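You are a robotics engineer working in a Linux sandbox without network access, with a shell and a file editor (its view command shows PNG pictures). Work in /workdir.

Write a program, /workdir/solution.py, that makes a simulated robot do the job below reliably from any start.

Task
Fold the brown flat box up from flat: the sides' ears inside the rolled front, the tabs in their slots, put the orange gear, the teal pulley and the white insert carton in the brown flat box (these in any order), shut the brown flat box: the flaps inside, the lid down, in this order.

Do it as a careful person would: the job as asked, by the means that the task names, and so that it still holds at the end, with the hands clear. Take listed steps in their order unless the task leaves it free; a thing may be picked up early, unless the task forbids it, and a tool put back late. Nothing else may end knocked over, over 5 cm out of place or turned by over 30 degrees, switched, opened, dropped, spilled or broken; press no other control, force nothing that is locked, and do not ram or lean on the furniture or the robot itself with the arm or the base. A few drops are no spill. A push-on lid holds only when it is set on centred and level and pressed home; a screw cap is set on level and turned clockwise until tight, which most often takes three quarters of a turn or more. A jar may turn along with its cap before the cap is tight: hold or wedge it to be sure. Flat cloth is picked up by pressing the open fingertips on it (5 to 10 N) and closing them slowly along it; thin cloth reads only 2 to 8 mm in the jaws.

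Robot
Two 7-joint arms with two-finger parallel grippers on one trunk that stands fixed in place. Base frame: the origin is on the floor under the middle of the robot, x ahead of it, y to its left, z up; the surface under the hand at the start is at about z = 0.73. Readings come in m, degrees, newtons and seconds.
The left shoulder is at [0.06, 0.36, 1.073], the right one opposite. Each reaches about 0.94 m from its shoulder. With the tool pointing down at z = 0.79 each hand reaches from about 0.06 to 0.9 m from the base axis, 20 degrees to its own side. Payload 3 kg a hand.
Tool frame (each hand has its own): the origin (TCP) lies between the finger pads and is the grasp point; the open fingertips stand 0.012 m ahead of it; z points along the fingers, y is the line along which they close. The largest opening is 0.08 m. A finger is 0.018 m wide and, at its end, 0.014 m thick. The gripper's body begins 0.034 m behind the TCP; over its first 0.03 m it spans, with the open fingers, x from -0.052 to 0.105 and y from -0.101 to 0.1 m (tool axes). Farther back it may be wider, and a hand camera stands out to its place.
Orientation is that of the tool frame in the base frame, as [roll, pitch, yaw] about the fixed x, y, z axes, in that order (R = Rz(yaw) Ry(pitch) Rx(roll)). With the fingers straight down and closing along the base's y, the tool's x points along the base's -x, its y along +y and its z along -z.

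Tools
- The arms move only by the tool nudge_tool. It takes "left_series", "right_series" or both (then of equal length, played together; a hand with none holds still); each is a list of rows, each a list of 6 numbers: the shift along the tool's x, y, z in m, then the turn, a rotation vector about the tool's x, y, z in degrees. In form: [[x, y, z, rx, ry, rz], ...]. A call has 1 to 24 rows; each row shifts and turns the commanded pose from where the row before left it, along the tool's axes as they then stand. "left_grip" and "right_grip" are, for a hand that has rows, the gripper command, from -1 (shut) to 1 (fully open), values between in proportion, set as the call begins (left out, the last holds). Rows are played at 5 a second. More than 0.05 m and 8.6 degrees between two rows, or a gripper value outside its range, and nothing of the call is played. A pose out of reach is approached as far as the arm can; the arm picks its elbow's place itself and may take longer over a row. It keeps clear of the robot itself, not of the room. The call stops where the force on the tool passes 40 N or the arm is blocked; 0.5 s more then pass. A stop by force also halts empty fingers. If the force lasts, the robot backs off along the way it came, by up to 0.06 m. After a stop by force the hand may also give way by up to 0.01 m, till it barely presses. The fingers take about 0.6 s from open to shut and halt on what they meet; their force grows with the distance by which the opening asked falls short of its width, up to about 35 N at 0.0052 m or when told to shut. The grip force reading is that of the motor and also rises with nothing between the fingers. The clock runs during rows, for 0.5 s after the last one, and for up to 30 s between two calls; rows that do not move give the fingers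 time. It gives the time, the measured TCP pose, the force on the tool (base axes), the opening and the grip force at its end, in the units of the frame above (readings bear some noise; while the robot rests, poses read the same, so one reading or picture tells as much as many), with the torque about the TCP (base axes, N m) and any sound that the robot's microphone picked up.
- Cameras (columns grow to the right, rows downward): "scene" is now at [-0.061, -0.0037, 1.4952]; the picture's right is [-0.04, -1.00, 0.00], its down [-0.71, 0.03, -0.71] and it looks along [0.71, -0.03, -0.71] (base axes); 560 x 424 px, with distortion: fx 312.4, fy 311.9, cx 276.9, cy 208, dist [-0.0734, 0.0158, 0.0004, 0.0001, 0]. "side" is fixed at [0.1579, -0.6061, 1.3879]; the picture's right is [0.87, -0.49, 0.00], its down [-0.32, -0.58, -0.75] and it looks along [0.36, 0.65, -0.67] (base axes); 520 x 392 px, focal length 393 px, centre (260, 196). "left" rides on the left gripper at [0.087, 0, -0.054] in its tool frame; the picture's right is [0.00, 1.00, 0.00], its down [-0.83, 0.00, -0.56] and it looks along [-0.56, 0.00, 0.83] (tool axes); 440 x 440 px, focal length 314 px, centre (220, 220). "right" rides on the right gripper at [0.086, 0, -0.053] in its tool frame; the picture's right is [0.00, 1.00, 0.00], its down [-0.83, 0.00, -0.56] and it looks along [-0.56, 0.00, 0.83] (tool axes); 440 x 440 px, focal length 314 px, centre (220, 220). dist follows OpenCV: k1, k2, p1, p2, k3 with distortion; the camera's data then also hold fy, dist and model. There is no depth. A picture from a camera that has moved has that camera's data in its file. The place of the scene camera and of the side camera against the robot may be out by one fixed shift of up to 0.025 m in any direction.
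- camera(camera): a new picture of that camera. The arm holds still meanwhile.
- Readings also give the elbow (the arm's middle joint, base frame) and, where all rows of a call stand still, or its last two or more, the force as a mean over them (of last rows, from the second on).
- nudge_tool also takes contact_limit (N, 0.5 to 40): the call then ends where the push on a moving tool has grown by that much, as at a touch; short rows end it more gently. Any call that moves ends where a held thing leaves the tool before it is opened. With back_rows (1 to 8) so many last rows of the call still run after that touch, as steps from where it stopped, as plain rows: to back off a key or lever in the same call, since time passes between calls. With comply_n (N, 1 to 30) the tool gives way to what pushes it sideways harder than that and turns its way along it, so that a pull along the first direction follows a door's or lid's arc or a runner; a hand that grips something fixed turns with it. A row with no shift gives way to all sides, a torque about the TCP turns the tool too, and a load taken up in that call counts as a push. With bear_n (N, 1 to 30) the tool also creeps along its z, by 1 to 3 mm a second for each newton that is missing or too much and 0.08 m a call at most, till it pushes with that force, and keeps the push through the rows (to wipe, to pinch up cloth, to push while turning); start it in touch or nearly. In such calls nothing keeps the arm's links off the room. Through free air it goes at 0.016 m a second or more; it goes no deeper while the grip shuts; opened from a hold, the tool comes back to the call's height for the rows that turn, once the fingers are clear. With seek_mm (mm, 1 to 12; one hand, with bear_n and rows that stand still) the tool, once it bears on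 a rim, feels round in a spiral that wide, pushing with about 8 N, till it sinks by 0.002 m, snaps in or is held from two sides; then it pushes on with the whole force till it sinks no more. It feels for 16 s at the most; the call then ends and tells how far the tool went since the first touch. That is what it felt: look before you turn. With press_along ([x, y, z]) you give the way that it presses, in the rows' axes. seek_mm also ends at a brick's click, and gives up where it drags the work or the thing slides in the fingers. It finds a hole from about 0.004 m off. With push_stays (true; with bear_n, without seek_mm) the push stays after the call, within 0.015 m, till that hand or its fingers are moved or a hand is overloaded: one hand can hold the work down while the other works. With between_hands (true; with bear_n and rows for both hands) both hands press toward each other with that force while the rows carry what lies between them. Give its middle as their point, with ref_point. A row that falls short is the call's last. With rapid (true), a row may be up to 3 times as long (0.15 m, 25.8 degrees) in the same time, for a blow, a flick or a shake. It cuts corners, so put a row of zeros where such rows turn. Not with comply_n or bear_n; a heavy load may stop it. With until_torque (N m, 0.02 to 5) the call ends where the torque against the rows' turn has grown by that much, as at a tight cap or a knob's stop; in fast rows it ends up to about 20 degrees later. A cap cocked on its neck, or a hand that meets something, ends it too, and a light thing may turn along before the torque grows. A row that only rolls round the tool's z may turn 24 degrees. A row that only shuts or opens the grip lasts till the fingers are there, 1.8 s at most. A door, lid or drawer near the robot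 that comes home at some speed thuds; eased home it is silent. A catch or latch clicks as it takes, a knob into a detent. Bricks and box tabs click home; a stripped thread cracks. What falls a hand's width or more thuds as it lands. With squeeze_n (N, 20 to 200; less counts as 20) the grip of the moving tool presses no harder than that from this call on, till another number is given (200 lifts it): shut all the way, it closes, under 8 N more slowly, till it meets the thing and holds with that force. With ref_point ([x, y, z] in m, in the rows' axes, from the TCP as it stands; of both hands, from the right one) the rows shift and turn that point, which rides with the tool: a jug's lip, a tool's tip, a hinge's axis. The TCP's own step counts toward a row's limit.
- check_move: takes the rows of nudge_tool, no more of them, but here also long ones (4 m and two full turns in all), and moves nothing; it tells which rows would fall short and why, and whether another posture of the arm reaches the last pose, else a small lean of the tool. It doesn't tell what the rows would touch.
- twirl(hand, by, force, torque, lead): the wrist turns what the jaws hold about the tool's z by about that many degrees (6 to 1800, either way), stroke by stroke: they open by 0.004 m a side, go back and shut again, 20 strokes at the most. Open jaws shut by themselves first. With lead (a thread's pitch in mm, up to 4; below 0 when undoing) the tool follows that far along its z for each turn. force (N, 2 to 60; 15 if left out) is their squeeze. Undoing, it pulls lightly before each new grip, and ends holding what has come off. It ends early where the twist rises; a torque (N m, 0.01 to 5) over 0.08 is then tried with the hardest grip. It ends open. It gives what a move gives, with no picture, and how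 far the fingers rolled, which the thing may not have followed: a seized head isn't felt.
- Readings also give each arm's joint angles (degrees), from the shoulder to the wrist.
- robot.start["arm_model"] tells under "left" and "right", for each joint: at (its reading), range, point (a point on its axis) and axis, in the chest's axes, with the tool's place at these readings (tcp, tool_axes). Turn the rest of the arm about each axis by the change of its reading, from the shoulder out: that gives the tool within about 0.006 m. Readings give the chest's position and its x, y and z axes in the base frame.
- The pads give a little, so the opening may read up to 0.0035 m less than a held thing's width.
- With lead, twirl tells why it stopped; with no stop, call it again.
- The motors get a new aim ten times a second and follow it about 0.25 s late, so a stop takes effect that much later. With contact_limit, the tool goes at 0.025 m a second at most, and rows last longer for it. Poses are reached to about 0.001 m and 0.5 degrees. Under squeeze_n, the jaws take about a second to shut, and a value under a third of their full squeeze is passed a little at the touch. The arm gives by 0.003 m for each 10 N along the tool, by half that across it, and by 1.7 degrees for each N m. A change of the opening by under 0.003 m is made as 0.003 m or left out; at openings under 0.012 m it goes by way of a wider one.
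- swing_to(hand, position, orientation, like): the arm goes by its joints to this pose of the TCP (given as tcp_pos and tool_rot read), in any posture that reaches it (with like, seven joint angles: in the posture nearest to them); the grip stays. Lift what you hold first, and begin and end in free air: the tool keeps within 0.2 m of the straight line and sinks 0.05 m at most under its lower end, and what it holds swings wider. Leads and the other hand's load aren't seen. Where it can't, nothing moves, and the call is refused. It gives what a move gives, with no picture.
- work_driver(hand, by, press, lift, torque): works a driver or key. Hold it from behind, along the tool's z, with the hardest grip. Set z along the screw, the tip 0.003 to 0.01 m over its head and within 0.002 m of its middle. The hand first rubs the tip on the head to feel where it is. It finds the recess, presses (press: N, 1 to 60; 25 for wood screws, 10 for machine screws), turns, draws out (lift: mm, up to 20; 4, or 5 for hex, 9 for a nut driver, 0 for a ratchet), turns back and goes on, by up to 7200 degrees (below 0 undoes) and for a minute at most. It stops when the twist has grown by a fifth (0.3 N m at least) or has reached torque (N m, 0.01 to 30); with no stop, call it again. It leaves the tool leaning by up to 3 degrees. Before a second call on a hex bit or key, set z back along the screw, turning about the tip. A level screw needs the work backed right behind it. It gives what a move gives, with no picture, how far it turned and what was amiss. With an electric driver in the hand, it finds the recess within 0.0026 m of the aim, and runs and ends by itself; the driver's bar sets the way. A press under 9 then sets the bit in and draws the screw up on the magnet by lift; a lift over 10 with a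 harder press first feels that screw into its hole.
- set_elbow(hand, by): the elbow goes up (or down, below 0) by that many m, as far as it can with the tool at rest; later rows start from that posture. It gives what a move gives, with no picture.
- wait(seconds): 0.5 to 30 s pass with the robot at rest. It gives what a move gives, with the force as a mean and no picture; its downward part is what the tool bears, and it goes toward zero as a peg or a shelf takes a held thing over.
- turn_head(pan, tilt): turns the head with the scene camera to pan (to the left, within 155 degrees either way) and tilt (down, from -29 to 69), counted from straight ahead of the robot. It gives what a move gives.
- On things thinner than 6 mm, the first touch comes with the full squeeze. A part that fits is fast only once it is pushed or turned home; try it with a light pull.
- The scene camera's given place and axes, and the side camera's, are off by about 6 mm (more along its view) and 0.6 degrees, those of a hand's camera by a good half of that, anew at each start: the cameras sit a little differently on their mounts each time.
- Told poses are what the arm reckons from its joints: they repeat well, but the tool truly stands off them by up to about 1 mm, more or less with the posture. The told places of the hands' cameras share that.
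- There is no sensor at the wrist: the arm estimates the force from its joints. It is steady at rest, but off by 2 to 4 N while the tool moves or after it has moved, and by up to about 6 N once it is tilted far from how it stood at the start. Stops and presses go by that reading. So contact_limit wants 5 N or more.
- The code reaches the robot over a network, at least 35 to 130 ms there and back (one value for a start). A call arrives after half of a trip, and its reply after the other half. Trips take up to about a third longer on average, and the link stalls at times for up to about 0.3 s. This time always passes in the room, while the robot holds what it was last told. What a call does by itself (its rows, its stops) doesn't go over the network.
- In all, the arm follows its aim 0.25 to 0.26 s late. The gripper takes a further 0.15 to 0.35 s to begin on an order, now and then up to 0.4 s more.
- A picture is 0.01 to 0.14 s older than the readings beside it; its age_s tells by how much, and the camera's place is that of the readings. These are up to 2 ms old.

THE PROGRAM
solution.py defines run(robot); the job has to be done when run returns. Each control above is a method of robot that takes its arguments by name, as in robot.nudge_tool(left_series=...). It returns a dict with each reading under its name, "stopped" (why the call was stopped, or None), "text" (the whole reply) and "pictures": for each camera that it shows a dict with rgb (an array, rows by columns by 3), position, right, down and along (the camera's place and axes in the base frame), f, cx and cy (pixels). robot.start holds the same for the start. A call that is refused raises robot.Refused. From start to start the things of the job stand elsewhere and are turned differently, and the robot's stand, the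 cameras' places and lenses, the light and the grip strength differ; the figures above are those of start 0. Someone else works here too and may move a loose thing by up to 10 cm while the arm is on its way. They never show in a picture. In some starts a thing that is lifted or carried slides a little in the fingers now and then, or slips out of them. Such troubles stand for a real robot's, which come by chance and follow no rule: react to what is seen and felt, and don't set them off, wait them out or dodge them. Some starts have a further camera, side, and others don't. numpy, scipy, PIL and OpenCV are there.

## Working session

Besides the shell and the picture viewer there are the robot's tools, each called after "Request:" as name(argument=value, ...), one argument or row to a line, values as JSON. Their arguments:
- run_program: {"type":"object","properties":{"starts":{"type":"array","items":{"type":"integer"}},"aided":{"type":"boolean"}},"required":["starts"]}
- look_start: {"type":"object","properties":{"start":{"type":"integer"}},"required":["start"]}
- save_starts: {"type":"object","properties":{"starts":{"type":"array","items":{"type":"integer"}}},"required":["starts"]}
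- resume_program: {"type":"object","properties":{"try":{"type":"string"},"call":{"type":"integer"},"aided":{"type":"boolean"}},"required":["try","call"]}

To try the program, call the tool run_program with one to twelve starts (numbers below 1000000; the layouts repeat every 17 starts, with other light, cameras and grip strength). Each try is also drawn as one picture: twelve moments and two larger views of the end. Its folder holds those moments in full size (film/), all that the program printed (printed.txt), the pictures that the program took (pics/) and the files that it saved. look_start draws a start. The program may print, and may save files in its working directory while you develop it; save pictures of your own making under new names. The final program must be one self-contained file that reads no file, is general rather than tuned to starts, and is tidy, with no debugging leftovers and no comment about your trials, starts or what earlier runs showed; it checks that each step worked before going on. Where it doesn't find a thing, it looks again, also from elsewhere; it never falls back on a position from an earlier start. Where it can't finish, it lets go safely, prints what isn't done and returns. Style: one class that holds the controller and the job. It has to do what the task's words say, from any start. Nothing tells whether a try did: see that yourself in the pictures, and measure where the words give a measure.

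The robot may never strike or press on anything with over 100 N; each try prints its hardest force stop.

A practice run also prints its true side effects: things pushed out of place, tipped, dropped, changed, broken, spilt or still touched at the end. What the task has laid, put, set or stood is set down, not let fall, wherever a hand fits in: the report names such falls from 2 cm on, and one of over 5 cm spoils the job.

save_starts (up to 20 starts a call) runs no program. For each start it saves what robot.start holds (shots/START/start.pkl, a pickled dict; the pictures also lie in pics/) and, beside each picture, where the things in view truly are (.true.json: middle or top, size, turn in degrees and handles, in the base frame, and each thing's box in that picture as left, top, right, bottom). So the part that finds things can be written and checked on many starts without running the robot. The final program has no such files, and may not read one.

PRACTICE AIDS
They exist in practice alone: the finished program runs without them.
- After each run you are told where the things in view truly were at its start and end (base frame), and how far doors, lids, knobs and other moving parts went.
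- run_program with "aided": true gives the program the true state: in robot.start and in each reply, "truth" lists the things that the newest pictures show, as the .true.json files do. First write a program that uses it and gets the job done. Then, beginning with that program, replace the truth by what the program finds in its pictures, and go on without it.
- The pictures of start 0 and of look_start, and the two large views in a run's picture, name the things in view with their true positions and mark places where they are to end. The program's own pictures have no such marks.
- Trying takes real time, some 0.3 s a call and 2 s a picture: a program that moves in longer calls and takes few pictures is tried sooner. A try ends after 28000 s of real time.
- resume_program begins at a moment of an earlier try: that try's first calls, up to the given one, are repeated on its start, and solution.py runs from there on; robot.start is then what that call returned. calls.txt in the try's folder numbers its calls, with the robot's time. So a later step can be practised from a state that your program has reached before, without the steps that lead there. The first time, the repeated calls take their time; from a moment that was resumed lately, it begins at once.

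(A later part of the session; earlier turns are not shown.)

```bash
cd /workdir && wc -l src/*.py && cat src/a_head.py src/b_arms.py
```

```text
  113 src/a_head.py
  135 src/b_arms.py
  208 src/c_sight.py
   36 src/d_things.py
   89 src/e_look.py
  225 src/f_fold.py
   47 src/z_job.py
  853 total
"""Fold a flat mailer box, pack three things into it and shut it.

Lengths are in mm, angles in degrees.  The box frame has its origin on the
table under the middle of the base: u runs to the far side wall, v to the front
(the robot's left), and the lid lies towards -v.  A hand pose is
(x, y, z, yaw, lean x, lean y): the tool points down, is turned by yaw, and its
upper end is then leant towards the given direction.
"""
import itertools

import cv2
import numpy as np
from scipy.optimize import least_squares
from scipy.spatial.transform import Rotation

LEFT, RIGHT = 'left', 'right'
OTHER = {LEFT: RIGHT, RIGHT: LEFT}
SIGN = {LEFT: 1, RIGHT: -1}
TIP = 12.4          # fingertips ahead of the TCP
FLANK = 8.8         # half the width of a finger
FINGER = 14.2       # thickness of a finger
CARD = 3.0
HALF = 86.5         # middle of the base to its creases
GEAR, PULLEY, CARTON = 'orange gear', 'teal pulley', 'white insert carton'
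RADIUS = {GEAR: 23.5, PULLEY: 21.0, CARTON: 31.0}


def sin(angle):
    return np.sin(np.radians(angle))


def cos(angle):
    return np.cos(np.radians(angle))


def turn(vector):
    """Matrix of a rotation vector given in degrees."""
    return cv2.Rodrigues(np.radians(np.asarray(vector, float)))[0]


def flat_turn(angle):
    return np.array([[cos(angle), -sin(angle)], [sin(angle), cos(angle)]])


def tool_axes(pose):
    return turn([-pose[5], pose[4], 0]) @ turn([0, 0, pose[3]]) @ np.diag([-1., 1., -1.])


def die_line():
    """Panels of the blank: parent, point on the crease, way out from it, outline, printed disc."""
    def mirrored(*half):
        return [(s * u, v) for u, v in half for s in (1, -1)]

    panels = {
        'base': (None, (0, 0), (0, 0), mirrored((HALF, HALF), (HALF, -HALF)), None),
        'front': ('base', (0, HALF), (0, 1), mirrored((87.5, HALF), (88, 138.5)), (0, 112)),
        'rim': ('front', (0, 137.7), (0, 1), mirrored((84, 137.7), (84, 144.1)), None),
        'inner wall': ('rim', (0, 144.1), (0, 1), mirrored((84, 144.1), (81, 193.5)), (0, 170.4)),
        'back': ('base', (0, -HALF), (0, -1), mirrored((87, -HALF), (87, -138.5)), (0, -112.2)),
        'lid': ('back', (0, -137.8), (0, -1), mirrored((83.3, -137.8), (83.3, -301.3)), None),
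        'flap': ('lid', (0, -300.8), (0, -1), mirrored((77.7, -300.8), (65.8, -343.7)), (0, -322.1))}
    side = [(HALF, 83.2), (137.5, 83.2), (137.5, -83.2), (HALF, -83.2)]
    ear = [(89.4, 83.2), (135.8, 83.2), (135.8, 123.2), (125.5, 143), (89.4, 143)]
    tab = [(30, 193.5), (32, 196.6), (63, 196.6), (65, 193.5)]
    wing = [(82, -144.3), (91, -146), (100, -151.6), (108, -161), (115, -171.8), (125.5, -192.3),
            (125.5, -277.7), (82, -294.5)]
    for name, s in (('near', -1), ('far', 1)):
        panels[name + ' side'] = ('base', (s * HALF, 0), (s, 0), np.multiply(side, (s, 1)), (s * 111.9, 0))
        panels[name + ' tab'] = ('inner wall', (0, 193.5), (0, 1), np.multiply(tab, (s, 1)), None)
        panels[name + ' wing'] = ('lid', (s * 82, 0), (s, 0), np.multiply(wing, (s, 1)), (s * 103.5, -219.3))
        for end, t in (('front', 1), ('back', -1)):
            panels[f'{name} {end} ear'] = (name + ' side', (0, t * 83.2), (0, t), np.multiply(ear, (s, t)),
                                           (s * 112.7, t * 113))
    return panels


PANELS = die_line()

# What a stage needs of the box's place: hand places within reach (hand, u, v, lean), and strips
# (half width, from v, to v) that the box covers and that the fingers use.
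STAGES = {
    'tray': {'reach': [(LEFT, 0, 20, 25), (LEFT, 87, 123, 0), (LEFT, 66, 49, 0), (LEFT, 0, 60, 0),
                       (RIGHT, 106, 20, 0), (RIGHT, 106, -40, 0)],
             'covers': [(138, -143, 143), (84, 0, 197), (126, -345, -143)],
             'uses': [(165, -55, 35), (12, 0, 235)]},
    'lid': {'reach': [(LEFT, 35, -30, 0), (LEFT, 0, -185, 25), (RIGHT, 95, -215, 0)],
            'covers': [(90, -143, 90), (126, -345, -143)],
            'uses': [(100, -90, 110), (150, -255, -200)]}}


class BoxPacker:
    """Controller for both arms, the models of what they see, and the job."""

    def __init__(self, robot):
        self.robot = robot
        self.reply = robot.start
        self.table = 730.0
        self.edge = 0.0                     # x of the table's near edge
        self.box = np.zeros(3)              # x, y, yaw
        self.angle = dict.fromkeys(PANELS, 0.0)
        self.loose = set()                  # folded panels whose angles are followed in the pictures
        self.stage = 'tray'
        self.things = {}                    # x, y, yaw of the things that still lie on the table
        self.sure_table = np.zeros(2)       # range of y that is known to be table
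        self.clicks = 0
        self.mount = {camera: np.zeros(6) for camera in (LEFT, RIGHT, 'scene')}
        self.grey = {camera: np.zeros(2, np.float32) for camera in self.mount}
        self.aim = {hand: np.zeros(6) for hand in OTHER}
        self.held = None                    # hand and place by which the box is held down
        self.rest_force = np.zeros(3)
        for hand in OTHER:
            self.aim[hand] = self.measured(hand)

    # ------------------------------------------------------------------ arms

    def call(self, control, **arguments):
        self.reply = getattr(self.robot, control)(**arguments)
        self.clicks += str(self.reply.get('heard', '')).count('click')

    def measured(self, hand):
        axes = Rotation.from_euler('xyz', self.reply[hand + '_tool_rot'], degrees=True).as_matrix()
        up = -axes[:, 2]
        lean = np.degrees(up[:2] / np.sinc(np.arccos(min(up[2], 1.0)) / np.pi))
        upright = turn([-lean[1], lean[0], 0]).T @ axes
        yaw = np.degrees(np.arctan2(-upright[1, 0], -upright[0, 0]))
        yaw += 360 * round((self.aim[hand][3] - yaw) / 360)
        return np.r_[1000 * np.array(self.reply[hand + '_tcp_pos']), yaw, lean]

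    def opening(self, hand):
        return 1000 * self.reply[hand + '_grip_width']

    def force(self, hand):
        """Force on the tool in box axes."""
        return turn([0, 0, -self.box[2]]) @ self.reply[hand + '_wrist_force']

    def tool_pose(self, point, yaw, lean=(0, 0), offset=(0, 0)):
        """Pose that puts the fingertips' middle, moved by offset within their plane, at a point of the base frame."""
        pose = np.r_[point, yaw, lean].astype(float)
        pose[:3] -= turn([-pose[5], pose[4], 0]) @ [offset[0], offset[1], -TIP]
        return pose

    def on_box(self, u, v, z, yaw, lean=(0, 0), offset=(0, 0), box=None):
        """As tool_pose, with everything given in the box frame."""
        box = self.box if box is None else box
        axes = flat_turn(box[2])
        return self.tool_pose(np.r_[box[:2] + axes @ (u, v), self.table + z], yaw + box[2], axes @ lean, axes @ offset)

    def tip(self, hand, offset=(0, 0)):
        """Where the fingertips (moved by offset) are, in the box frame."""
        pose, axes = self.measured(hand), flat_turn(self.box[2])
        point = pose[:3] + turn([-pose[5], pose[4], 0]) @ np.r_[axes @ offset, -TIP]
        return np.r_[axes.T @ (point[:2] - self.box[:2]), point[2] - self.table]

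    @staticmethod
    def slack(hand, pose):
        """By how much the arm could stretch beyond a pose (or each of many)."""
        tilt = np.radians(np.linalg.norm(pose[..., 4:], axis=-1, keepdims=True))
        up = np.concatenate([np.radians(pose[..., 4:]) * np.sinc(tilt / np.pi), np.cos(tilt)], -1)
        span = np.array([60, 360 * SIGN[hand], 1073]) - pose[..., :3] - 207 * up
        along = (span * up).sum(-1)
        return 719 - np.hypot(along, np.sqrt((span * span).sum(-1) - along ** 2) - 88)

    def play(self, paths, **options):
        """Send equally long lists of poses, one row each.  False if a contact limit ended the move."""
        for first in range(0, len(next(iter(paths.values()))), 24):
            series = {}
            for hand, path in paths.items():
                rows = series[hand + '_series'] = []
                for pose in path[first:first + 24]:
                    back = tool_axes(self.aim[hand]).T
                    twist = Rotation.from_matrix(back @ tool_axes(pose)).as_rotvec(degrees=True)
                    rows.append(np.r_[back @ (pose[:3] - self.aim[hand][:3]) / 1000, twist].tolist())
                    self.aim[hand] = pose
            self.call('nudge_tool', **series, **options)
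            why = self.reply['stopped'] or next((key for key in self.reply if 'out of reach' in key), None)
            if why:
                self.aim = {hand: self.measured(hand) for hand in OTHER}
                if 'as was asked' not in why:
                    raise RuntimeError(why)
                return False
        return True

    def move(self, hand, *poses, step=40.0, gap=None, free=False, **options):
        """Go through the poses.  After a free move the aim is set to where the hand truly is."""
        path, last = [], self.aim[hand]
        for pose in poses:
            change = pose - last
            count = max(np.linalg.norm(change[:3]) / step, (abs(change[3]) + np.linalg.norm(change[4:])) / 8, 1)
            path += list(np.linspace(last, pose, int(np.ceil(count)) + 1)[1:])
            last = pose
        if gap is not None:
            options[hand + '_grip'] = float(np.clip(gap / 40 - 1, -1, 1))
        arrived = self.play({hand: path}, **options)
        if free:
            self.aim[hand] = self.measured(hand)
        return arrived

    def move_both(self, left, right, rows):
        self.play({hand: np.linspace(self.aim[hand], pose, rows + 1)[1:]
                   for hand, pose in ((LEFT, left), (RIGHT, right))})

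    def jaws(self, hand, gap, **options):
        self.move(hand, self.aim[hand], gap=gap, **options)

    def raised(self, pose, height):
        return np.r_[pose[:2], max(pose[2], self.table + height + TIP), pose[3:]]

    def rise(self, hand, height=80):
        if self.held and self.held[0] == hand:
            self.held = None
        if self.aim[hand][2] < self.table + height + TIP - 2:
            self.move(hand, self.raised(self.aim[hand], height), free=True)

    def reach(self, hand, pose, gap=None, height=80):
        """Go up, across and down to a pose in free air."""
        self.rise(hand, height)
        self.move(hand, self.raised(pose, height), gap=gap, free=True)
        if pose[2] < self.table + height + TIP:
            self.move(hand, pose, free=True)

    def park(self, hand):
        yaw = np.clip(self.aim[hand][3], -90, 90)
        self.reach(hand, np.array([430, 400 if hand == LEFT else -520, self.table + 260, yaw, 0, 0]))

    def hold(self, hand, u, v, lean, gap=80):
        """Press the box onto the table with both fingertips, the hand leaning to its own side."""
        if self.held == (hand, u, v):
            return
        def pose(z):
            return self.on_box(u, v, CARD + FLANK * sin(lean) + z, -90 * SIGN[hand], (0, SIGN[hand] * lean))

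        self.reach(hand, pose(5), gap)
        self.rest_force = self.force(hand)
        self.move(hand, pose(-3), step=4)
        self.press(hand)
        self.held = (hand, u, v)

    def press(self, hand, sideways=(0, 0), down=26):
        """Move the aim of a hand in contact until it bears the given force."""
        for _ in range(4):
            force = self.force(hand) - self.rest_force
            missing = np.r_[sideways, min(down, force[2] + 18)] - force
            if np.abs(missing).max() < 2.5:
                break
            self.move(hand, self.aim[hand] - np.r_[0.37 * turn([0, 0, self.box[2]]) @ missing, 0, 0, 0], step=3)
        if (self.force(hand) - self.rest_force)[2] < down / 2:
            raise RuntimeError('the holding hand finds nothing to press on')
```

```bash
cd /workdir && cat src/e_look.py src/f_fold.py src/z_job.py
```

```text
    def peer(self, hand, point, yaw, height, slant=24):
        """Take a picture with a hand camera that sees a point of the table so far off the vertical."""
        ahead = np.array([cos(yaw), sin(yaw)])
        place = point + ahead * (87 - (height + 66) * sin(slant) / cos(slant))
        pose = self.tool_pose(np.r_[place, self.table + height], yaw)
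        inward = np.r_[np.array([60, 360 * SIGN[hand]]) - place, 0, 0, 0, 0]
        while self.slack(hand, pose) < 20:
            pose += 0.01 * inward
        self.reach(hand, pose)
        return self.picture(hand)

    def peer_at_box(self, hand, u, v, yaw, height):
        return self.peer(hand, self.box[:2] + flat_turn(self.box[2]) @ (u, v), yaw + self.box[2], height)

    def look(self, hand, u, v, yaw, height=160, unsure=()):
        """Renew the box's place from a hand camera, and seek the angles of the panels just worked on."""
        view = self.peer_at_box(hand, u, v, yaw, height)
        before = self.box
        for size in (8, 4):
            self.climb(view, size)
            for panel in unsure:
                self.best_angle(view, panel)
        if self.fit([view])[0] < 0.55:
            raise RuntimeError('the box is not seen as expected')
        if self.held and np.linalg.norm((self.box - before) * (1, 1, 2)) > 20:
            raise RuntimeError('the box has moved under the holding hand')

    def find_box(self):
        """Find the box with the head camera, both hands out of the way."""
        for hand in OTHER:
            self.park(hand)
        if not self.edge:
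            self.find_table_edge(self.picture('scene'))
        for _ in range(2):
            view = self.picture('scene')
            if self.search(view) > 0.45:
                return view
            self.call('turn_head', pan=-10, tilt=50)
        raise RuntimeError('the box is not found')

    def feel_table(self):
        """Touch the base to learn the height of the table."""
        self.reach(RIGHT, self.on_box(0, 0, 25, 90), gap=0)
        if self.move(RIGHT, self.on_box(0, 0, -20, 90), step=2, contact_limit=6):
            raise RuntimeError('the table is not felt')
        self.table += self.tip(RIGHT)[2] - CARD
        self.rise(RIGHT)

    def calibrate(self):
        """Learn how the cameras sit on their mounts from several views of the flat blank."""
        views = [self.find_box()]
        for hand, places in ((RIGHT, ((60, -70, 150), (-110, 10, 260), (-270, 100, 120))),
                             (LEFT, ((-60, 70, 150), (0, -10, 260), (140, -100, 120)))):
            if hand == RIGHT:
                self.feel_table()
            for v, yaw, height in places:
                views.append(self.peer_at_box(hand, 0, v, yaw - self.box[2], height))
                self.climb(views[-1], 16)
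            if hand == RIGHT:
                self.park(hand)
        self.fit(views[1:], (LEFT, RIGHT))
        hands = self.box
        self.search(views[0])
        self.mount['scene'][:3] += views[0]['axes'].T @ np.r_[hands[:2] - self.box[:2], 0]
        self.box = hands
        seen = self.fit(views, (LEFT, RIGHT, 'scene'))
        self.find_table_edge(views[0])
        self.sure_table = self.box[1] + np.array([-300, 190]) * cos(self.box[2])
        return min(seen[1:]) > 0.7

    def find_things(self, names):
        """Look for the named things from above: first where they should be, then all over the table."""
        missing = set(names)
        places = [(LEFT, 640, self.sure_table[1] + 40), (LEFT, 740, 150), (LEFT, 540, 230), (LEFT, 540, -30),
                  (RIGHT, 780, -150), (RIGHT, 560, -250), (RIGHT, 700, -480)]
        for hand, x, y in places:
            if not missing:
                break
            if self.measured(OTHER[hand])[1] * SIGN[hand] > -390:
                self.park(OTHER[hand])
            view = self.peer(hand, np.array([x, y]), 0, 330, 28)
            for name in sorted(missing):
                place, contrast = self.spot(view, name)
                if contrast > 0.115:
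                    self.things[name] = place
                    self.sure_table[1] = max(self.sure_table[1], place[1] + 20)
                    missing.remove(name)
        return not missing

    # --------------------------------------------------------------- folding

    @staticmethod
    def crease(panel, along):
        """A point on a panel's crease, the way out from it, and the panel's width."""
        _, point, out, outline, _ = PANELS[panel]
        out = np.array(out, float)
        return point + along * np.abs(out[::-1]), out, ((np.array(outline) - point) @ out).max()

    def lift(self, hand, crease, out, width, yaw, gap=80, tops=(32, 60)):
        """Prise up the free edge of a flat panel with the pad of the outer finger while the other hand holds."""
        lean, offset = 200 / gap * out, gap / 2 * out

        def pad(distance, z):
            return self.on_box(*(crease + out * distance), z, yaw, lean, offset)

        self.reach(hand, pad(width + 6, 9), gap)
        self.move(hand, pad(width + 6, -2), step=4)
        floor = self.tip(hand, offset)[2]
        if floor < -1.2:
            floor = 0.7
            self.move(hand, pad(width + 6, floor))
        radius = width - 5.5
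        for top in tops:
            self.move(hand, pad(width - 2.5, floor), step=3)
            crease = crease + out * ((self.tip(hand, offset)[:2] - crease) @ out - width)
            if top == tops[0]:
                self.press(OTHER[hand], -7 * out)
            self.move(hand, pad(radius, floor), step=1)
            self.move(hand, *[pad(radius * cos(a), floor + radius * sin(a)) for a in np.linspace(0, top, 25)[1:]])
            self.move(hand, pad(width + 9, radius * sin(top)), pad(width + 9, floor + 3), step=10, free=True)

    def fold(self, hand, panel, along, top, lean=0, linger=8):
        """Push a raised side or wing over beyond upright and keep it there until the crease has set."""
        crease, out, width = self.crease(panel, along)

        def pad(distance, z):
            return self.on_box(*(crease + out * distance), z, -90 * SIGN[hand], 2.5 * out + (0, lean), 40 * out)

        def push(a):
            if a <= 90:
                return pad(width * cos(a) + 1.5 * sin(a) - 1, max(4, width * sin(a) - 1.5 * cos(a) - 8.5))
            return pad((width - 10) * cos(a) + 1.5 * sin(a) - 1, 1.5 + (width - 10) * sin(a) - 1.5 * cos(a))

        if np.linalg.norm(self.aim[hand] - pad(width + 9, 4)) > 45:
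            self.reach(hand, pad(width + 9, 4), 80)
        self.move(hand, pad(width + 9, 4), *[push(a) for a in np.linspace(15, top, int(top / 9))])
        self.call('wait', seconds=linger)
        self.move(hand, *[push(a) for a in np.linspace(top - 5, top / 2 - 10, 9)], free=True)
        self.angle[panel] = 0.625 * top - 8
        self.loose.add(panel)

    def lift_side(self, side, hand=RIGHT, shift=0):
        """Raise a flat side wall a little.  True if it stays up."""
        panel = side + ' side'
        self.hold(OTHER[hand], shift, -22 * SIGN[hand], 25)
        self.look(hand, 0, 60 * SIGN[hand], -90 * SIGN[hand], unsure=[panel] if panel in self.loose else [])
        if self.angle[panel] < 20:
            self.lift(hand, *self.crease(panel, 38 * SIGN[hand]), -90 * SIGN[hand])
            self.angle[panel] = 28
            self.look(hand, 0, 60 * SIGN[hand], -90 * SIGN[hand], unsure=[panel])
        return self.angle[panel] >= 18

    def fold_side(self, side):
        panel = side + ' side'
        if self.angle[panel] < 18 and not self.lift_side(side):
            return False
        self.hold_front()
        self.fold(RIGHT, panel, 20, 145)
        self.look(RIGHT, 0, -20, 90, unsure=[panel])
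        return self.angle[panel] > 72

    def hold_front(self):
        if self.held != (LEFT, 0, 172):
            self.reach(RIGHT, self.on_box(0, -150, 80, 90))
            self.hold(LEFT, 0, 172, 15)
            self.look(RIGHT, 0, -20, 90)

    def hold_lid(self):
        if self.held != (RIGHT, 0, -185):
            self.hold(RIGHT, 0, -185, 15)
            self.look(LEFT, 0, 60, -90)

    def fold_ear(self, side, end):
        """Take an ear between the fingers and swing it round its upright crease."""
        s, t = (1 if side == 'far' else -1), (1 if end == 'front' else -1)
        hand = LEFT if end == 'front' else RIGHT
        if end == 'front':
            self.hold_lid()
        else:
            self.hold_front()

        def grip(a):
            return self.on_box(s * (87.5 - 40 * sin(a)), t * (83.2 + 40 * cos(a)), 30, s * t * (a - 90))

        self.reach(hand, self.on_box(s * 95, t * 123, 30, -s * t * 90), 50)
        self.move(hand, grip(0))
        self.jaws(hand, 0, squeeze_n=20)
        gripped = 1 < self.opening(hand) < 6
        if gripped:
            self.move(hand, *[grip(a) for a in np.linspace(0, 148, 20)[1:]])
            self.call('wait', seconds=7)
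            self.move(hand, *[grip(a) for a in np.linspace(148, 86, 9)[1:]])
            self.angle[f'{side} {end} ear'] = 86
        self.jaws(hand, 24)
        self.rise(hand)
        return gripped

    def lift_front(self):
        self.hold_lid()
        self.look(LEFT, 0, 130, -90, unsure=['inner wall'] if 'inner wall' in self.loose else [])
        if self.angle['inner wall'] + self.angle['rim'] < 18:
            self.lift(LEFT, np.array([0, 141]), np.array([0, 1]), 52.5, 0)
            self.angle['inner wall'] = 28
            self.loose |= {'rim', 'front'}
            self.look(LEFT, 0, 130, -20, unsure=['inner wall'])
        return self.angle['inner wall'] + self.angle['rim'] >= 18

    def roll_front(self):
        """Roll the front over the ears with the back of one finger, then pinch it until the tabs click."""
        def pad(v, z, gap, lean=0):
            return self.on_box(0, v, z, 0, (0, lean), (0, -gap / 2))

        self.hold_lid()
        self.clicks = 0
        self.reach(LEFT, pad(218, 8, 0), 0)
        self.move(LEFT, pad(202, 8, 0), pad(192, 26, 0), pad(174, 50, 0), step=8)
        self.move(LEFT, pad(174, 50, 52), gap=52, step=6)
        self.move(LEFT, pad(139, 72, 52, 10), pad(104, 76, 52, 15), step=8)
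        self.move(LEFT, *[pad(v, z, 52, 15) for v, z in ((70, 74), (55, 70), (42, 63))], step=4)
        self.move(LEFT, *[pad(v, z, 52, 15) for v, z in ((47, 63), (50, 63), (50, 57), (50.5, 51), (53, 40))], step=2)
        for a, lean in ((35, 12), (50, 8), (62, 4), (72, 0), (82, 0), (90, 0)):
            v, z = 80.1 - 33 * cos(a) - 1.5 * sin(a), 54 - 33 * sin(a) + 1.5 * cos(a)
            gap = 90 - v if a < 90 else 7
            self.move(LEFT, pad(v, z, gap, lean), gap=gap, step=3)
        self.jaws(LEFT, 14)
        self.move(LEFT, self.on_box(0, 82, 9, 0), step=2)
        self.move(LEFT, self.on_box(0, 82, 0, 0), step=1)
        self.jaws(LEFT, 0, squeeze_n=20)
        self.jaws(LEFT, 0, squeeze_n=200)
        self.jaws(LEFT, 16)
        self.move(LEFT, self.on_box(0, 82, 14, 0), step=4)
        self.jaws(LEFT, 30)
        self.loose.clear()
        self.angle.update({'front': 90, 'rim': 84, 'inner wall': 96, 'near side': 90, 'far side': 90,
                           'near front ear': 90, 'far front ear': 90})
        self.look(LEFT, 0, 40, -90, 200)
        return self.clicks >= 2

    # -------------------------------------------------------- moving the box

    def room(self, boxes, strips):
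        """Distance from the strips to the nearest thing on the table, for many places of the box."""
        room = np.full(boxes.shape[:-1], 999.0)
        for name, place in self.things.items():
            x, y, c, s = place[0] - boxes[..., 0], place[1] - boxes[..., 1], cos(boxes[..., 2]), sin(boxes[..., 2])
            u, v = np.abs(c * x + s * y), c * y - s * x
            for half, low, high in strips:
                apart = np.hypot(np.maximum(u - half, 0), np.maximum(np.maximum(low - v, v - high), 0))
                room = np.minimum(room, apart - RADIUS[name])
        return room

    def drag_path(self, targets, count):
        """Places on the way to each target: the box draws away first and turns later."""
        share = np.linspace(0, 1, count + 1)[1:, None, None]
        return self.box + (targets - self.box) * share ** np.array([1, 0.7, 1.5])

    def best_place(self):
        """Where the box should lie for the present stage, or None if it may stay."""
        needs = STAGES[self.stage]
        boxes = np.array([self.box] + list(itertools.product(range(500, 721, 5), range(-300, 41, 5), (-4, 0, 4, 8))))

        def point(u, v):
            return boxes[:, :2] + np.einsum('ijn,j->ni', flat_turn(boxes[:, 2]), (u, v))

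        def lack(have, want):
            return np.maximum(want - have, 0)

        cost = 0.01 * np.linalg.norm(boxes - self.box, axis=1) + 0.2 * np.abs(boxes[:, 2]) + lack(8, abs(boxes[:, 2]))
        cost[0] -= 4
        for hand, u, v, lean in needs['reach']:
            poses = np.c_[point(u, v + TIP * sin(lean)), np.tile([self.table + 20, 0], (len(boxes), 1)),
                          point(0, lean) - point(0, 0)]
            slack = self.slack(hand, poses)
            cost += 0.1 * lack(slack, 35) + 0.3 * lack(slack, 25) + 2 * lack(slack, 12)
        room = self.room(boxes, needs['covers'] + needs['uses'])
        cost += 0.15 * lack(room, 35) + lack(room, 12)
        cost[1:] += lack(self.room(self.drag_path(boxes[1:], 6), needs['covers']).min(0), 10)
        for v in (HALF, -215):
            inside = point(-HALF, v)[:, 0] - self.edge
            cost += 0.03 * lack(inside, 80) + lack(inside, 20)
        cost += lack(point(0, -215)[:, 1], self.sure_table[0]) + lack(self.sure_table[1], point(0, 100)[:, 1])
        return boxes[cost.argmin()] if cost.argmin() else None

    def place_box(self):
        """Drag the box by its near wall to where both arms can work on it.  True if it lies there."""
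        target = self.best_place()
        if target is None:
            return True
        hand = LEFT if self.stage == 'tray' and self.box[2] < 5 else RIGHT

        def grip(box, z=25):
            return self.on_box(-HALF, 38 * SIGN[hand], z, -90 * SIGN[hand], box=box)

        if self.angle['near side'] < 70:
            if not self.lift_side('near', hand, 22):
                return False
            self.fold(hand, 'near side', 38 * SIGN[hand], 90, linger=0.5)
            self.move(hand, grip(self.box))
        else:
            self.park(OTHER[hand])
            self.look(hand, 0, 0, -90 * SIGN[hand])
            self.reach(hand, grip(self.box), 40)
        self.jaws(hand, 0, squeeze_n=200)
        self.jaws(hand, 0)
        if not 1 < self.opening(hand) < 6:
            raise RuntimeError('the near wall is not between the fingers')
        self.park(OTHER[hand])
        self.move(hand, *[grip(box, 26) for box in self.drag_path(target[None], 20)[:, 0]], grip(target), step=12)
        self.box = target
        self.jaws(hand, 80 if self.angle['near side'] < 70 else 40)
        self.look(hand, 0, 0, -90 * SIGN[hand], 220, unsure=['near side'] if self.stage == 'tray' else [])
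        self.park(hand)
        return np.linalg.norm((self.box - target) * (1, 1, 3)) < 20

    # ------------------------------------------------------------------- job

    def recover(self):
        """Let go, find the box again and bring it back within reach."""
        for hand in OTHER:
            if self.opening(hand) < 20:
                self.jaws(hand, 24)
            self.rise(hand, 120)
        self.find_box()
        self.place_box()

    def steps(self):
        yield 'the cameras calibrated', self.calibrate
        yield 'the three things found', lambda: self.find_things(RADIUS)
        yield 'the blank brought within reach', self.place_box
        for side in ('near', 'far'):
            yield f'the {side} side raised', lambda: self.angle[side + ' side'] >= 18 or self.lift_side(side)
        for side in ('far', 'near'):
            yield f'the {side} side folded up', lambda: self.fold_side(side)
        for end, side in itertools.product(('back', 'front'), ('far', 'near')):
            yield f'the {side} {end} ear folded in', lambda: self.fold_ear(side, end)
        yield 'the front raised', self.lift_front
        yield 'the front rolled over and its tabs in their slots', self.roll_front

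    def attempt(self, step):
        troubled = False
        for _ in range(3):
            try:
                if troubled:
                    self.recover()
                if step():
                    return True
                troubled = False
            except (RuntimeError, self.robot.Refused) as trouble:
                print('Trouble:', trouble)
                troubled = True
        return False

    def work(self):
        for goal, step in self.steps():
            if not self.attempt(step):
                print(f'Not done: {goal}, and all that follows.')
                return


def run(robot):
    BoxPacker(robot).work()
```

```bash
cd /workdir && cat src/c_sight.py src/d_things.py
```

```text
    # ---------------------------------------------------------------- seeing

    def picture(self, camera):
        """A new picture with its camera's data, how card-like each pixel is, and which pixels the robot hides."""
        shot = self.robot.camera(camera=camera)['pictures'][camera]
        return self.prepare(camera, shot)

    def prepare(self, camera, shot):
        view = dict(shot, camera=camera, position=1000 * np.array(shot['position']),
                    axes=Rotation.from_matrix(np.array([shot['right'], shot['down'], shot['along']]).T).as_matrix())
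        colour = np.log(cv2.GaussianBlur(np.asarray(shot['rgb'], np.float32), (0, 0), 0.7) + 8)
        clear = np.ones(colour.shape[:2], np.uint8)
        if camera != 'scene':
            clear[300:] = 0
        for hand in OTHER:
            for block in self.arm_blocks(hand) if hand != camera else ():
                self.fill(clear, self.project(view, block), 0)
        for y in range(-900, 500, 100):
            self.fill(clear, self.project(view, self.table_points((self.edge - 200, self.edge + 8), (y, y + 100))
                                          .reshape(-1, 3)), 0)
        view['clear'] = clear
        tint = np.dstack([colour[..., 0] - colour[..., 2], colour[..., 0] - colour[..., 1]])
        top = self.project(view, self.table_points(range(400, 951, 6), range(-600, 251, 6)))
        bare = self.sample(tint, top)[self.sample(clear & ~self.render(view), top) > 0]
        if len(bare) > 100:
            self.grey[camera] = np.median(bare[bare[:, 0] < np.percentile(bare[:, 0], 25) + 0.1], 0)
        view['tint'] = tint - self.grey[camera]
        view['light'] = colour.mean(-1)
        view['card'] = np.clip((view['tint'][..., 0] - 0.06) / 0.2, 0, 1)
        view['evidence'] = (2 * view['card'] - 1) * clear
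        return view

    def table_points(self, xs, ys, height=0):
        return np.stack(np.meshgrid(xs, ys, self.table + height, indexing='ij'), -1)[:, :, 0]

    def find_table_edge(self, view):
        """The near edge is where the wooden rim gives way to the grey top."""
        xs = np.arange(280, 600, 2)
        tint = self.sample(view['tint'][..., 0], self.project(view, self.table_points(xs, range(-450, 101, 5))))
        self.edge = xs[3 + np.median(tint[:-6] - tint[6:], 1).argmax()]

    def arm_blocks(self, hand):
        """Corners of convex blocks that cover the fingers, the hand and the forearm."""
        def block(*ranges):
            return np.array(list(itertools.product(*ranges)), float)

        pose, spread = self.measured(hand), self.opening(hand) / 2 + 18
        fingers = np.r_[block((-12, 12), (-spread, spread), (15,)), block((-15, 15), (-spread - 12, spread + 12), (-34,))]
        local = [fingers, block((-34, 34), (-104, 104), (-32, -110)), block((-55, 110), (-35, 35), (-40, -110)),
                 block((-55, 55), (-55, 55), (-100, -270))]
        blocks = [pose[:3] + corners @ tool_axes(pose).T for corners in local]
        ends = np.array([pose[:3] - 207 * tool_axes(pose)[:, 2], 1000 * np.array(self.reply[hand + '_elbow'])])
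        return blocks + [(ends[:, None] + block((-60, 60), (-60, 60), (-60, 60))).reshape(-1, 3)]

    def camera_pose(self, view):
        mount = self.mount[view['camera']]
        return view['position'] + view['axes'] @ mount[:3], view['axes'] @ turn(mount[3:])

    def project(self, view, points):
        position, axes = self.camera_pose(view)
        local = (points - position) @ axes
        depth = np.maximum(local[..., 2], 10)
        x, y = local[..., 0] / depth, local[..., 1] / depth
        if 'dist' in view:
            k1, k2, p1, p2, k3 = view['dist']
            r = np.minimum(x * x + y * y, 2.0)
            gain = 1 + r * (k1 + r * (k2 + r * k3))
            x, y = x * gain + 2 * p1 * x * y + p2 * (r + 2 * x * x), y * gain + 2 * p2 * x * y + p1 * (r + 2 * y * y)
        return np.stack([view['cx'] + view['f'] * x, view['cy'] + view.get('fy', view['f']) * y], -1) - 0.5

    @staticmethod
    def fill(image, pixels, value):
        cv2.fillConvexPoly(image, cv2.convexHull(np.round(8 * pixels).astype(np.int32)), value, shift=3)

    @staticmethod
    def sample(image, pixels):
        pixels = pixels.astype(np.float32)
        return cv2.remap(image, pixels[..., 0], pixels[..., 1], cv2.INTER_LINEAR)

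    def shapes(self):
        """The box as it is believed to stand: (panel, corners, is card) for each panel and each disc facing up."""
        frames = {None: (turn([0, 0, self.box[2]]), np.r_[self.box[:2], self.table])}
        ring = 12.05 * np.c_[cos(np.arange(0, 360, 22.5)), sin(np.arange(0, 360, 22.5))]
        shapes = []
        for name, (parent, crease, out, outline, disc) in PANELS.items():
            axes, origin = frames[parent]
            pivot = np.r_[crease, CARD / 2]
            folded = axes @ turn([out[1] * self.angle[name], -out[0] * self.angle[name], 0])
            origin = origin + axes @ pivot - folded @ pivot
            frames[name] = folded, origin
            face = origin + np.asarray(outline) @ folded[:, :2].T
            shapes.append((name, np.concatenate([face, face + CARD * folded[:, 2]]), True))
            if disc:
                shapes.append((name, origin + (disc + ring) @ folded[:, :2].T + CARD * folded[:, 2], False))
        return shapes

    def render(self, view):
        """Mask of the pixels where card is expected."""
        mask = np.zeros_like(view['clear'])
        eye = self.camera_pose(view)[0]
        shapes = self.shapes()
        level = {name: corners[:, 2].mean() for name, corners, card in shapes if card}
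        for name, corners, card in sorted(shapes, key=lambda shape: level[shape[0]]):
            normal = np.cross(corners[4] - corners[0], corners[7] - corners[4])
            if card or (normal[2] > 0.7 * np.linalg.norm(normal) and normal @ (eye - corners[0]) > 0):
                self.fill(mask, self.project(view, corners), int(card))
        return mask

    def agreement(self, view):
        mask = self.render(view)
        return cv2.mean(view['evidence'], mask)[0] * cv2.countNonZero(mask)

    def best_box(self, view, candidates):
        def merit(box):
            self.box = box
            return self.agreement(view)

        self.box = max((np.array(box, float) for box in candidates), key=merit)

    def climb(self, view, size):
        """Shift and turn the model in ever smaller steps while it covers the card better."""
        steps = np.r_[np.zeros((1, 3)), np.diag([1, 1, 0.3]), -np.diag([1, 1, 0.3]), [[0, 1, 0.3], [0, -1, -0.3]],
                      [[1, 0, 0.3], [-1, 0, -0.3], [1, 0, -0.3], [-1, 0, 0.3]]]
        while size > 1.5:
            before = self.box
            self.best_box(view, before + size * steps)
            if np.array_equal(before, self.box):
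                size /= 2

    def best_angle(self, view, panel):
        def merit(angle):
            self.angle[panel] = float(angle)
            return self.agreement(view) - 0.5 * abs(angle - expected)

        expected = self.angle[panel]
        self.angle[panel] = float(max(range(0, 125, 4), key=merit))
        self.loose.add(panel)

    def find_edges(self, view, span):
        """Match points on the model's outline with the nearest card edge in the picture.

        Gives for each point its two corners, its place between them, the outward normal, the pixel of the
        edge, and whether an edge was found.
        """
        shapes = self.shapes()
        corners = np.concatenate([shape[1] for shape in shapes])
        pixels = self.project(view, corners)
        marks, first = [], 0
        for _, shape, card in shapes:
            hull = first + cv2.convexHull(pixels[first:first + len(shape)].astype(np.float32), None, not card, False)
            for a, b in zip(hull.ravel(), np.roll(hull.ravel(), -1)):
                count = min(int(np.linalg.norm(pixels[b] - pixels[a]) / 7 + 0.65), 80)
                marks += [(a, b, (k + 0.5) / count, card) for k in range(count)]
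            first += len(shape)
        a, b, share, outline = (np.array(column) for column in zip(*marks))
        point = self.project(view, corners[a] + share[:, None] * (corners[b] - corners[a]))
        normal = (pixels[b] - pixels[a]) @ [[0, -1], [1, 0]]
        normal /= np.linalg.norm(normal, axis=1, keepdims=True)

        def across(image, offsets):
            return self.sample(image, point[:, None] + normal[:, None] * np.array(offsets)[:, None])

        visible = ((across(self.render(view), (-2.5, 0, 2.0, 3.5))[:, [0, 2, 3]] == (1, 0, 0)).all(1)
                   & across(view['clear'], (-5, 5)).all(1))
        offsets = np.arange(-span - 2, span + 2.1, 0.5)
        dark = 2 * across(view['light'], offsets)
        coarse = np.where(outline[:, None], across(view['card'], offsets), dark)
        fine = np.where(outline[:, None], across(view['tint'][..., 0], offsets), np.exp(dark / 2))
        drop = np.minimum(coarse[:, :-8] - coarse[:, 8:], 1.2)
        best = (drop - 0.3 * np.abs(offsets[4:-4]) / span).argmax(1)
        slope = np.take_along_axis(np.maximum(-np.diff(fine), 0), best[:, None] + np.arange(8), 1) ** 2 + 1e-9
        shift = offsets[best] + slope @ np.arange(0.25, 4, 0.5) / slope.sum(1)
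        found = drop[np.arange(len(best)), best] > 0.4
        return [column[visible] for column in (a, b, share, normal, point + shift[:, None] * normal, found)]

    def fit(self, views, cameras=()):
        """Refine the box's place, its folded angles and the mounts of the named cameras.

        Gives for each view the share of the expected outline that was seen where the model has it.
        """
        loose = sorted(self.loose)
        start = np.concatenate([self.box, [self.angle[name] for name in loose]] + [np.zeros(6) for _ in cameras])
        spread = np.concatenate([[10, 10, 4], np.full(len(loose), 2.0)]
                                + [np.repeat([15, 0.6] if camera == 'scene' else [4, 0.4], 3) for camera in cameras])

        def errors(values, matches):
            self.box = values[:3].copy()
            self.angle.update(zip(loose, values[3:]))
            self.mount.update(zip(cameras, values[3 + len(loose):].reshape(-1, 6).copy()))
            corners = np.concatenate([shape[1] for shape in self.shapes()])
            return [np.where(found, ((self.project(view, corners[a] + share[:, None] * (corners[b] - corners[a]))
                                      - edge) * normal).sum(1), 9)
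                    for view, (a, b, share, normal, edge, found) in zip(views, matches)]

        values = np.concatenate([start[:3 + len(loose)]] + [self.mount[camera] for camera in cameras])
        for span in (12, 8, 4, 3) if cameras else (7, 3):
            matches = [self.find_edges(view, span) for view in views]
            values = least_squares(lambda x: np.concatenate(errors(x, matches) + [(x - start) / spread]), values,
                                   x_scale=spread, loss='cauchy', f_scale=span / 4, max_nfev=12, ftol=1e-4).x
            misses = errors(values, matches)
        return [(np.abs(miss) < 1.6).sum() / max(len(miss), 40) for miss in misses]

    def search(self, view):
        """Find the box anywhere in front of the robot."""
        self.best_box(view, itertools.product(range(450, 801, 50), range(-350, 151, 50), range(-60, 61, 20)))
        self.climb(view, 32)
        return self.fit([view])[0]

    def spot(self, view, name, middle=(650, -130), span=(290, 540), labelled=True):
        """Best match for one of the three things in a picture: its x, y, yaw and how well it stands out."""
        red_blue, red_green = view['tint'][..., 0], view['tint'][..., 1]
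        green_blue = red_blue - red_green
        blue = np.clip(np.minimum(0.5 * red_green - green_blue - 0.03, -red_green), 0, 0.15)
        if name == GEAR:
            feature = np.clip(np.minimum(red_green - 0.12, 3 * green_blue), 0, 0.25)
        elif name == PULLEY:
            feature = np.clip(-red_green - np.abs(green_blue) - 0.03, 0, 0.25)
        else:
            feature = 0.5 * view['light'] - np.clip(np.abs(red_blue) - 0.05, 0, 0.25) + 5 * blue
        yaw, turns = 0.0, range(0, 180, 12)
        for grid in (3.0, 1.0):
            xs, ys = (np.arange(c - s, c + s, grid) for c, s in zip(middle, span))
            pixels = self.project(view, self.table_points(xs, ys, 20 if name == CARTON else 11))
            seen = self.sample(view['clear'], pixels).astype(np.float32)
            maps = [self.sample(image, pixels) * seen for image in (feature, blue)]
            across = np.moveaxis(np.mgrid[-39:39.1:grid, -39:39.1:grid], 0, -1)
            best = (-1.0,)
            for yaw in turns if name == CARTON else (0,):
                outside = ((np.abs(across @ flat_turn(yaw)) - (25, 18)).max(-1) if name == CARTON
                           else np.linalg.norm(across, axis=-1) - RADIUS[name])
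                inner = np.clip(0.5 - outside / grid, 0, 1)
                ring = np.clip(0.5 - (outside - 7) / grid, 0, 1) - inner
                share, total, rim_share, rim_total = (
                    cv2.filter2D(image, -1, kernel / kernel.sum(), borderType=cv2.BORDER_CONSTANT)
                    for kernel in (inner, ring) for image in (seen, maps[0]))
                contrast = total / (share + 1e-6) - rim_total / (rim_share + 1e-6)
                if name == CARTON and labelled:
                    contrast = np.minimum(contrast, 14 * cv2.filter2D(maps[1], -1, inner / inner.sum()) + 0.2 * contrast)
                contrast[(share < 0.9) | (rim_share < 0.6)] = -1
                i, j = np.unravel_index(contrast.argmax(), contrast.shape)
                best = max(best, (float(contrast[i, j]), xs[i], ys[j], yaw))
            middle, span, turns = best[1:3], (50, 50), best[3] + np.arange(-10, 11, 2)
        return np.array(best[1:]), best[0]
```

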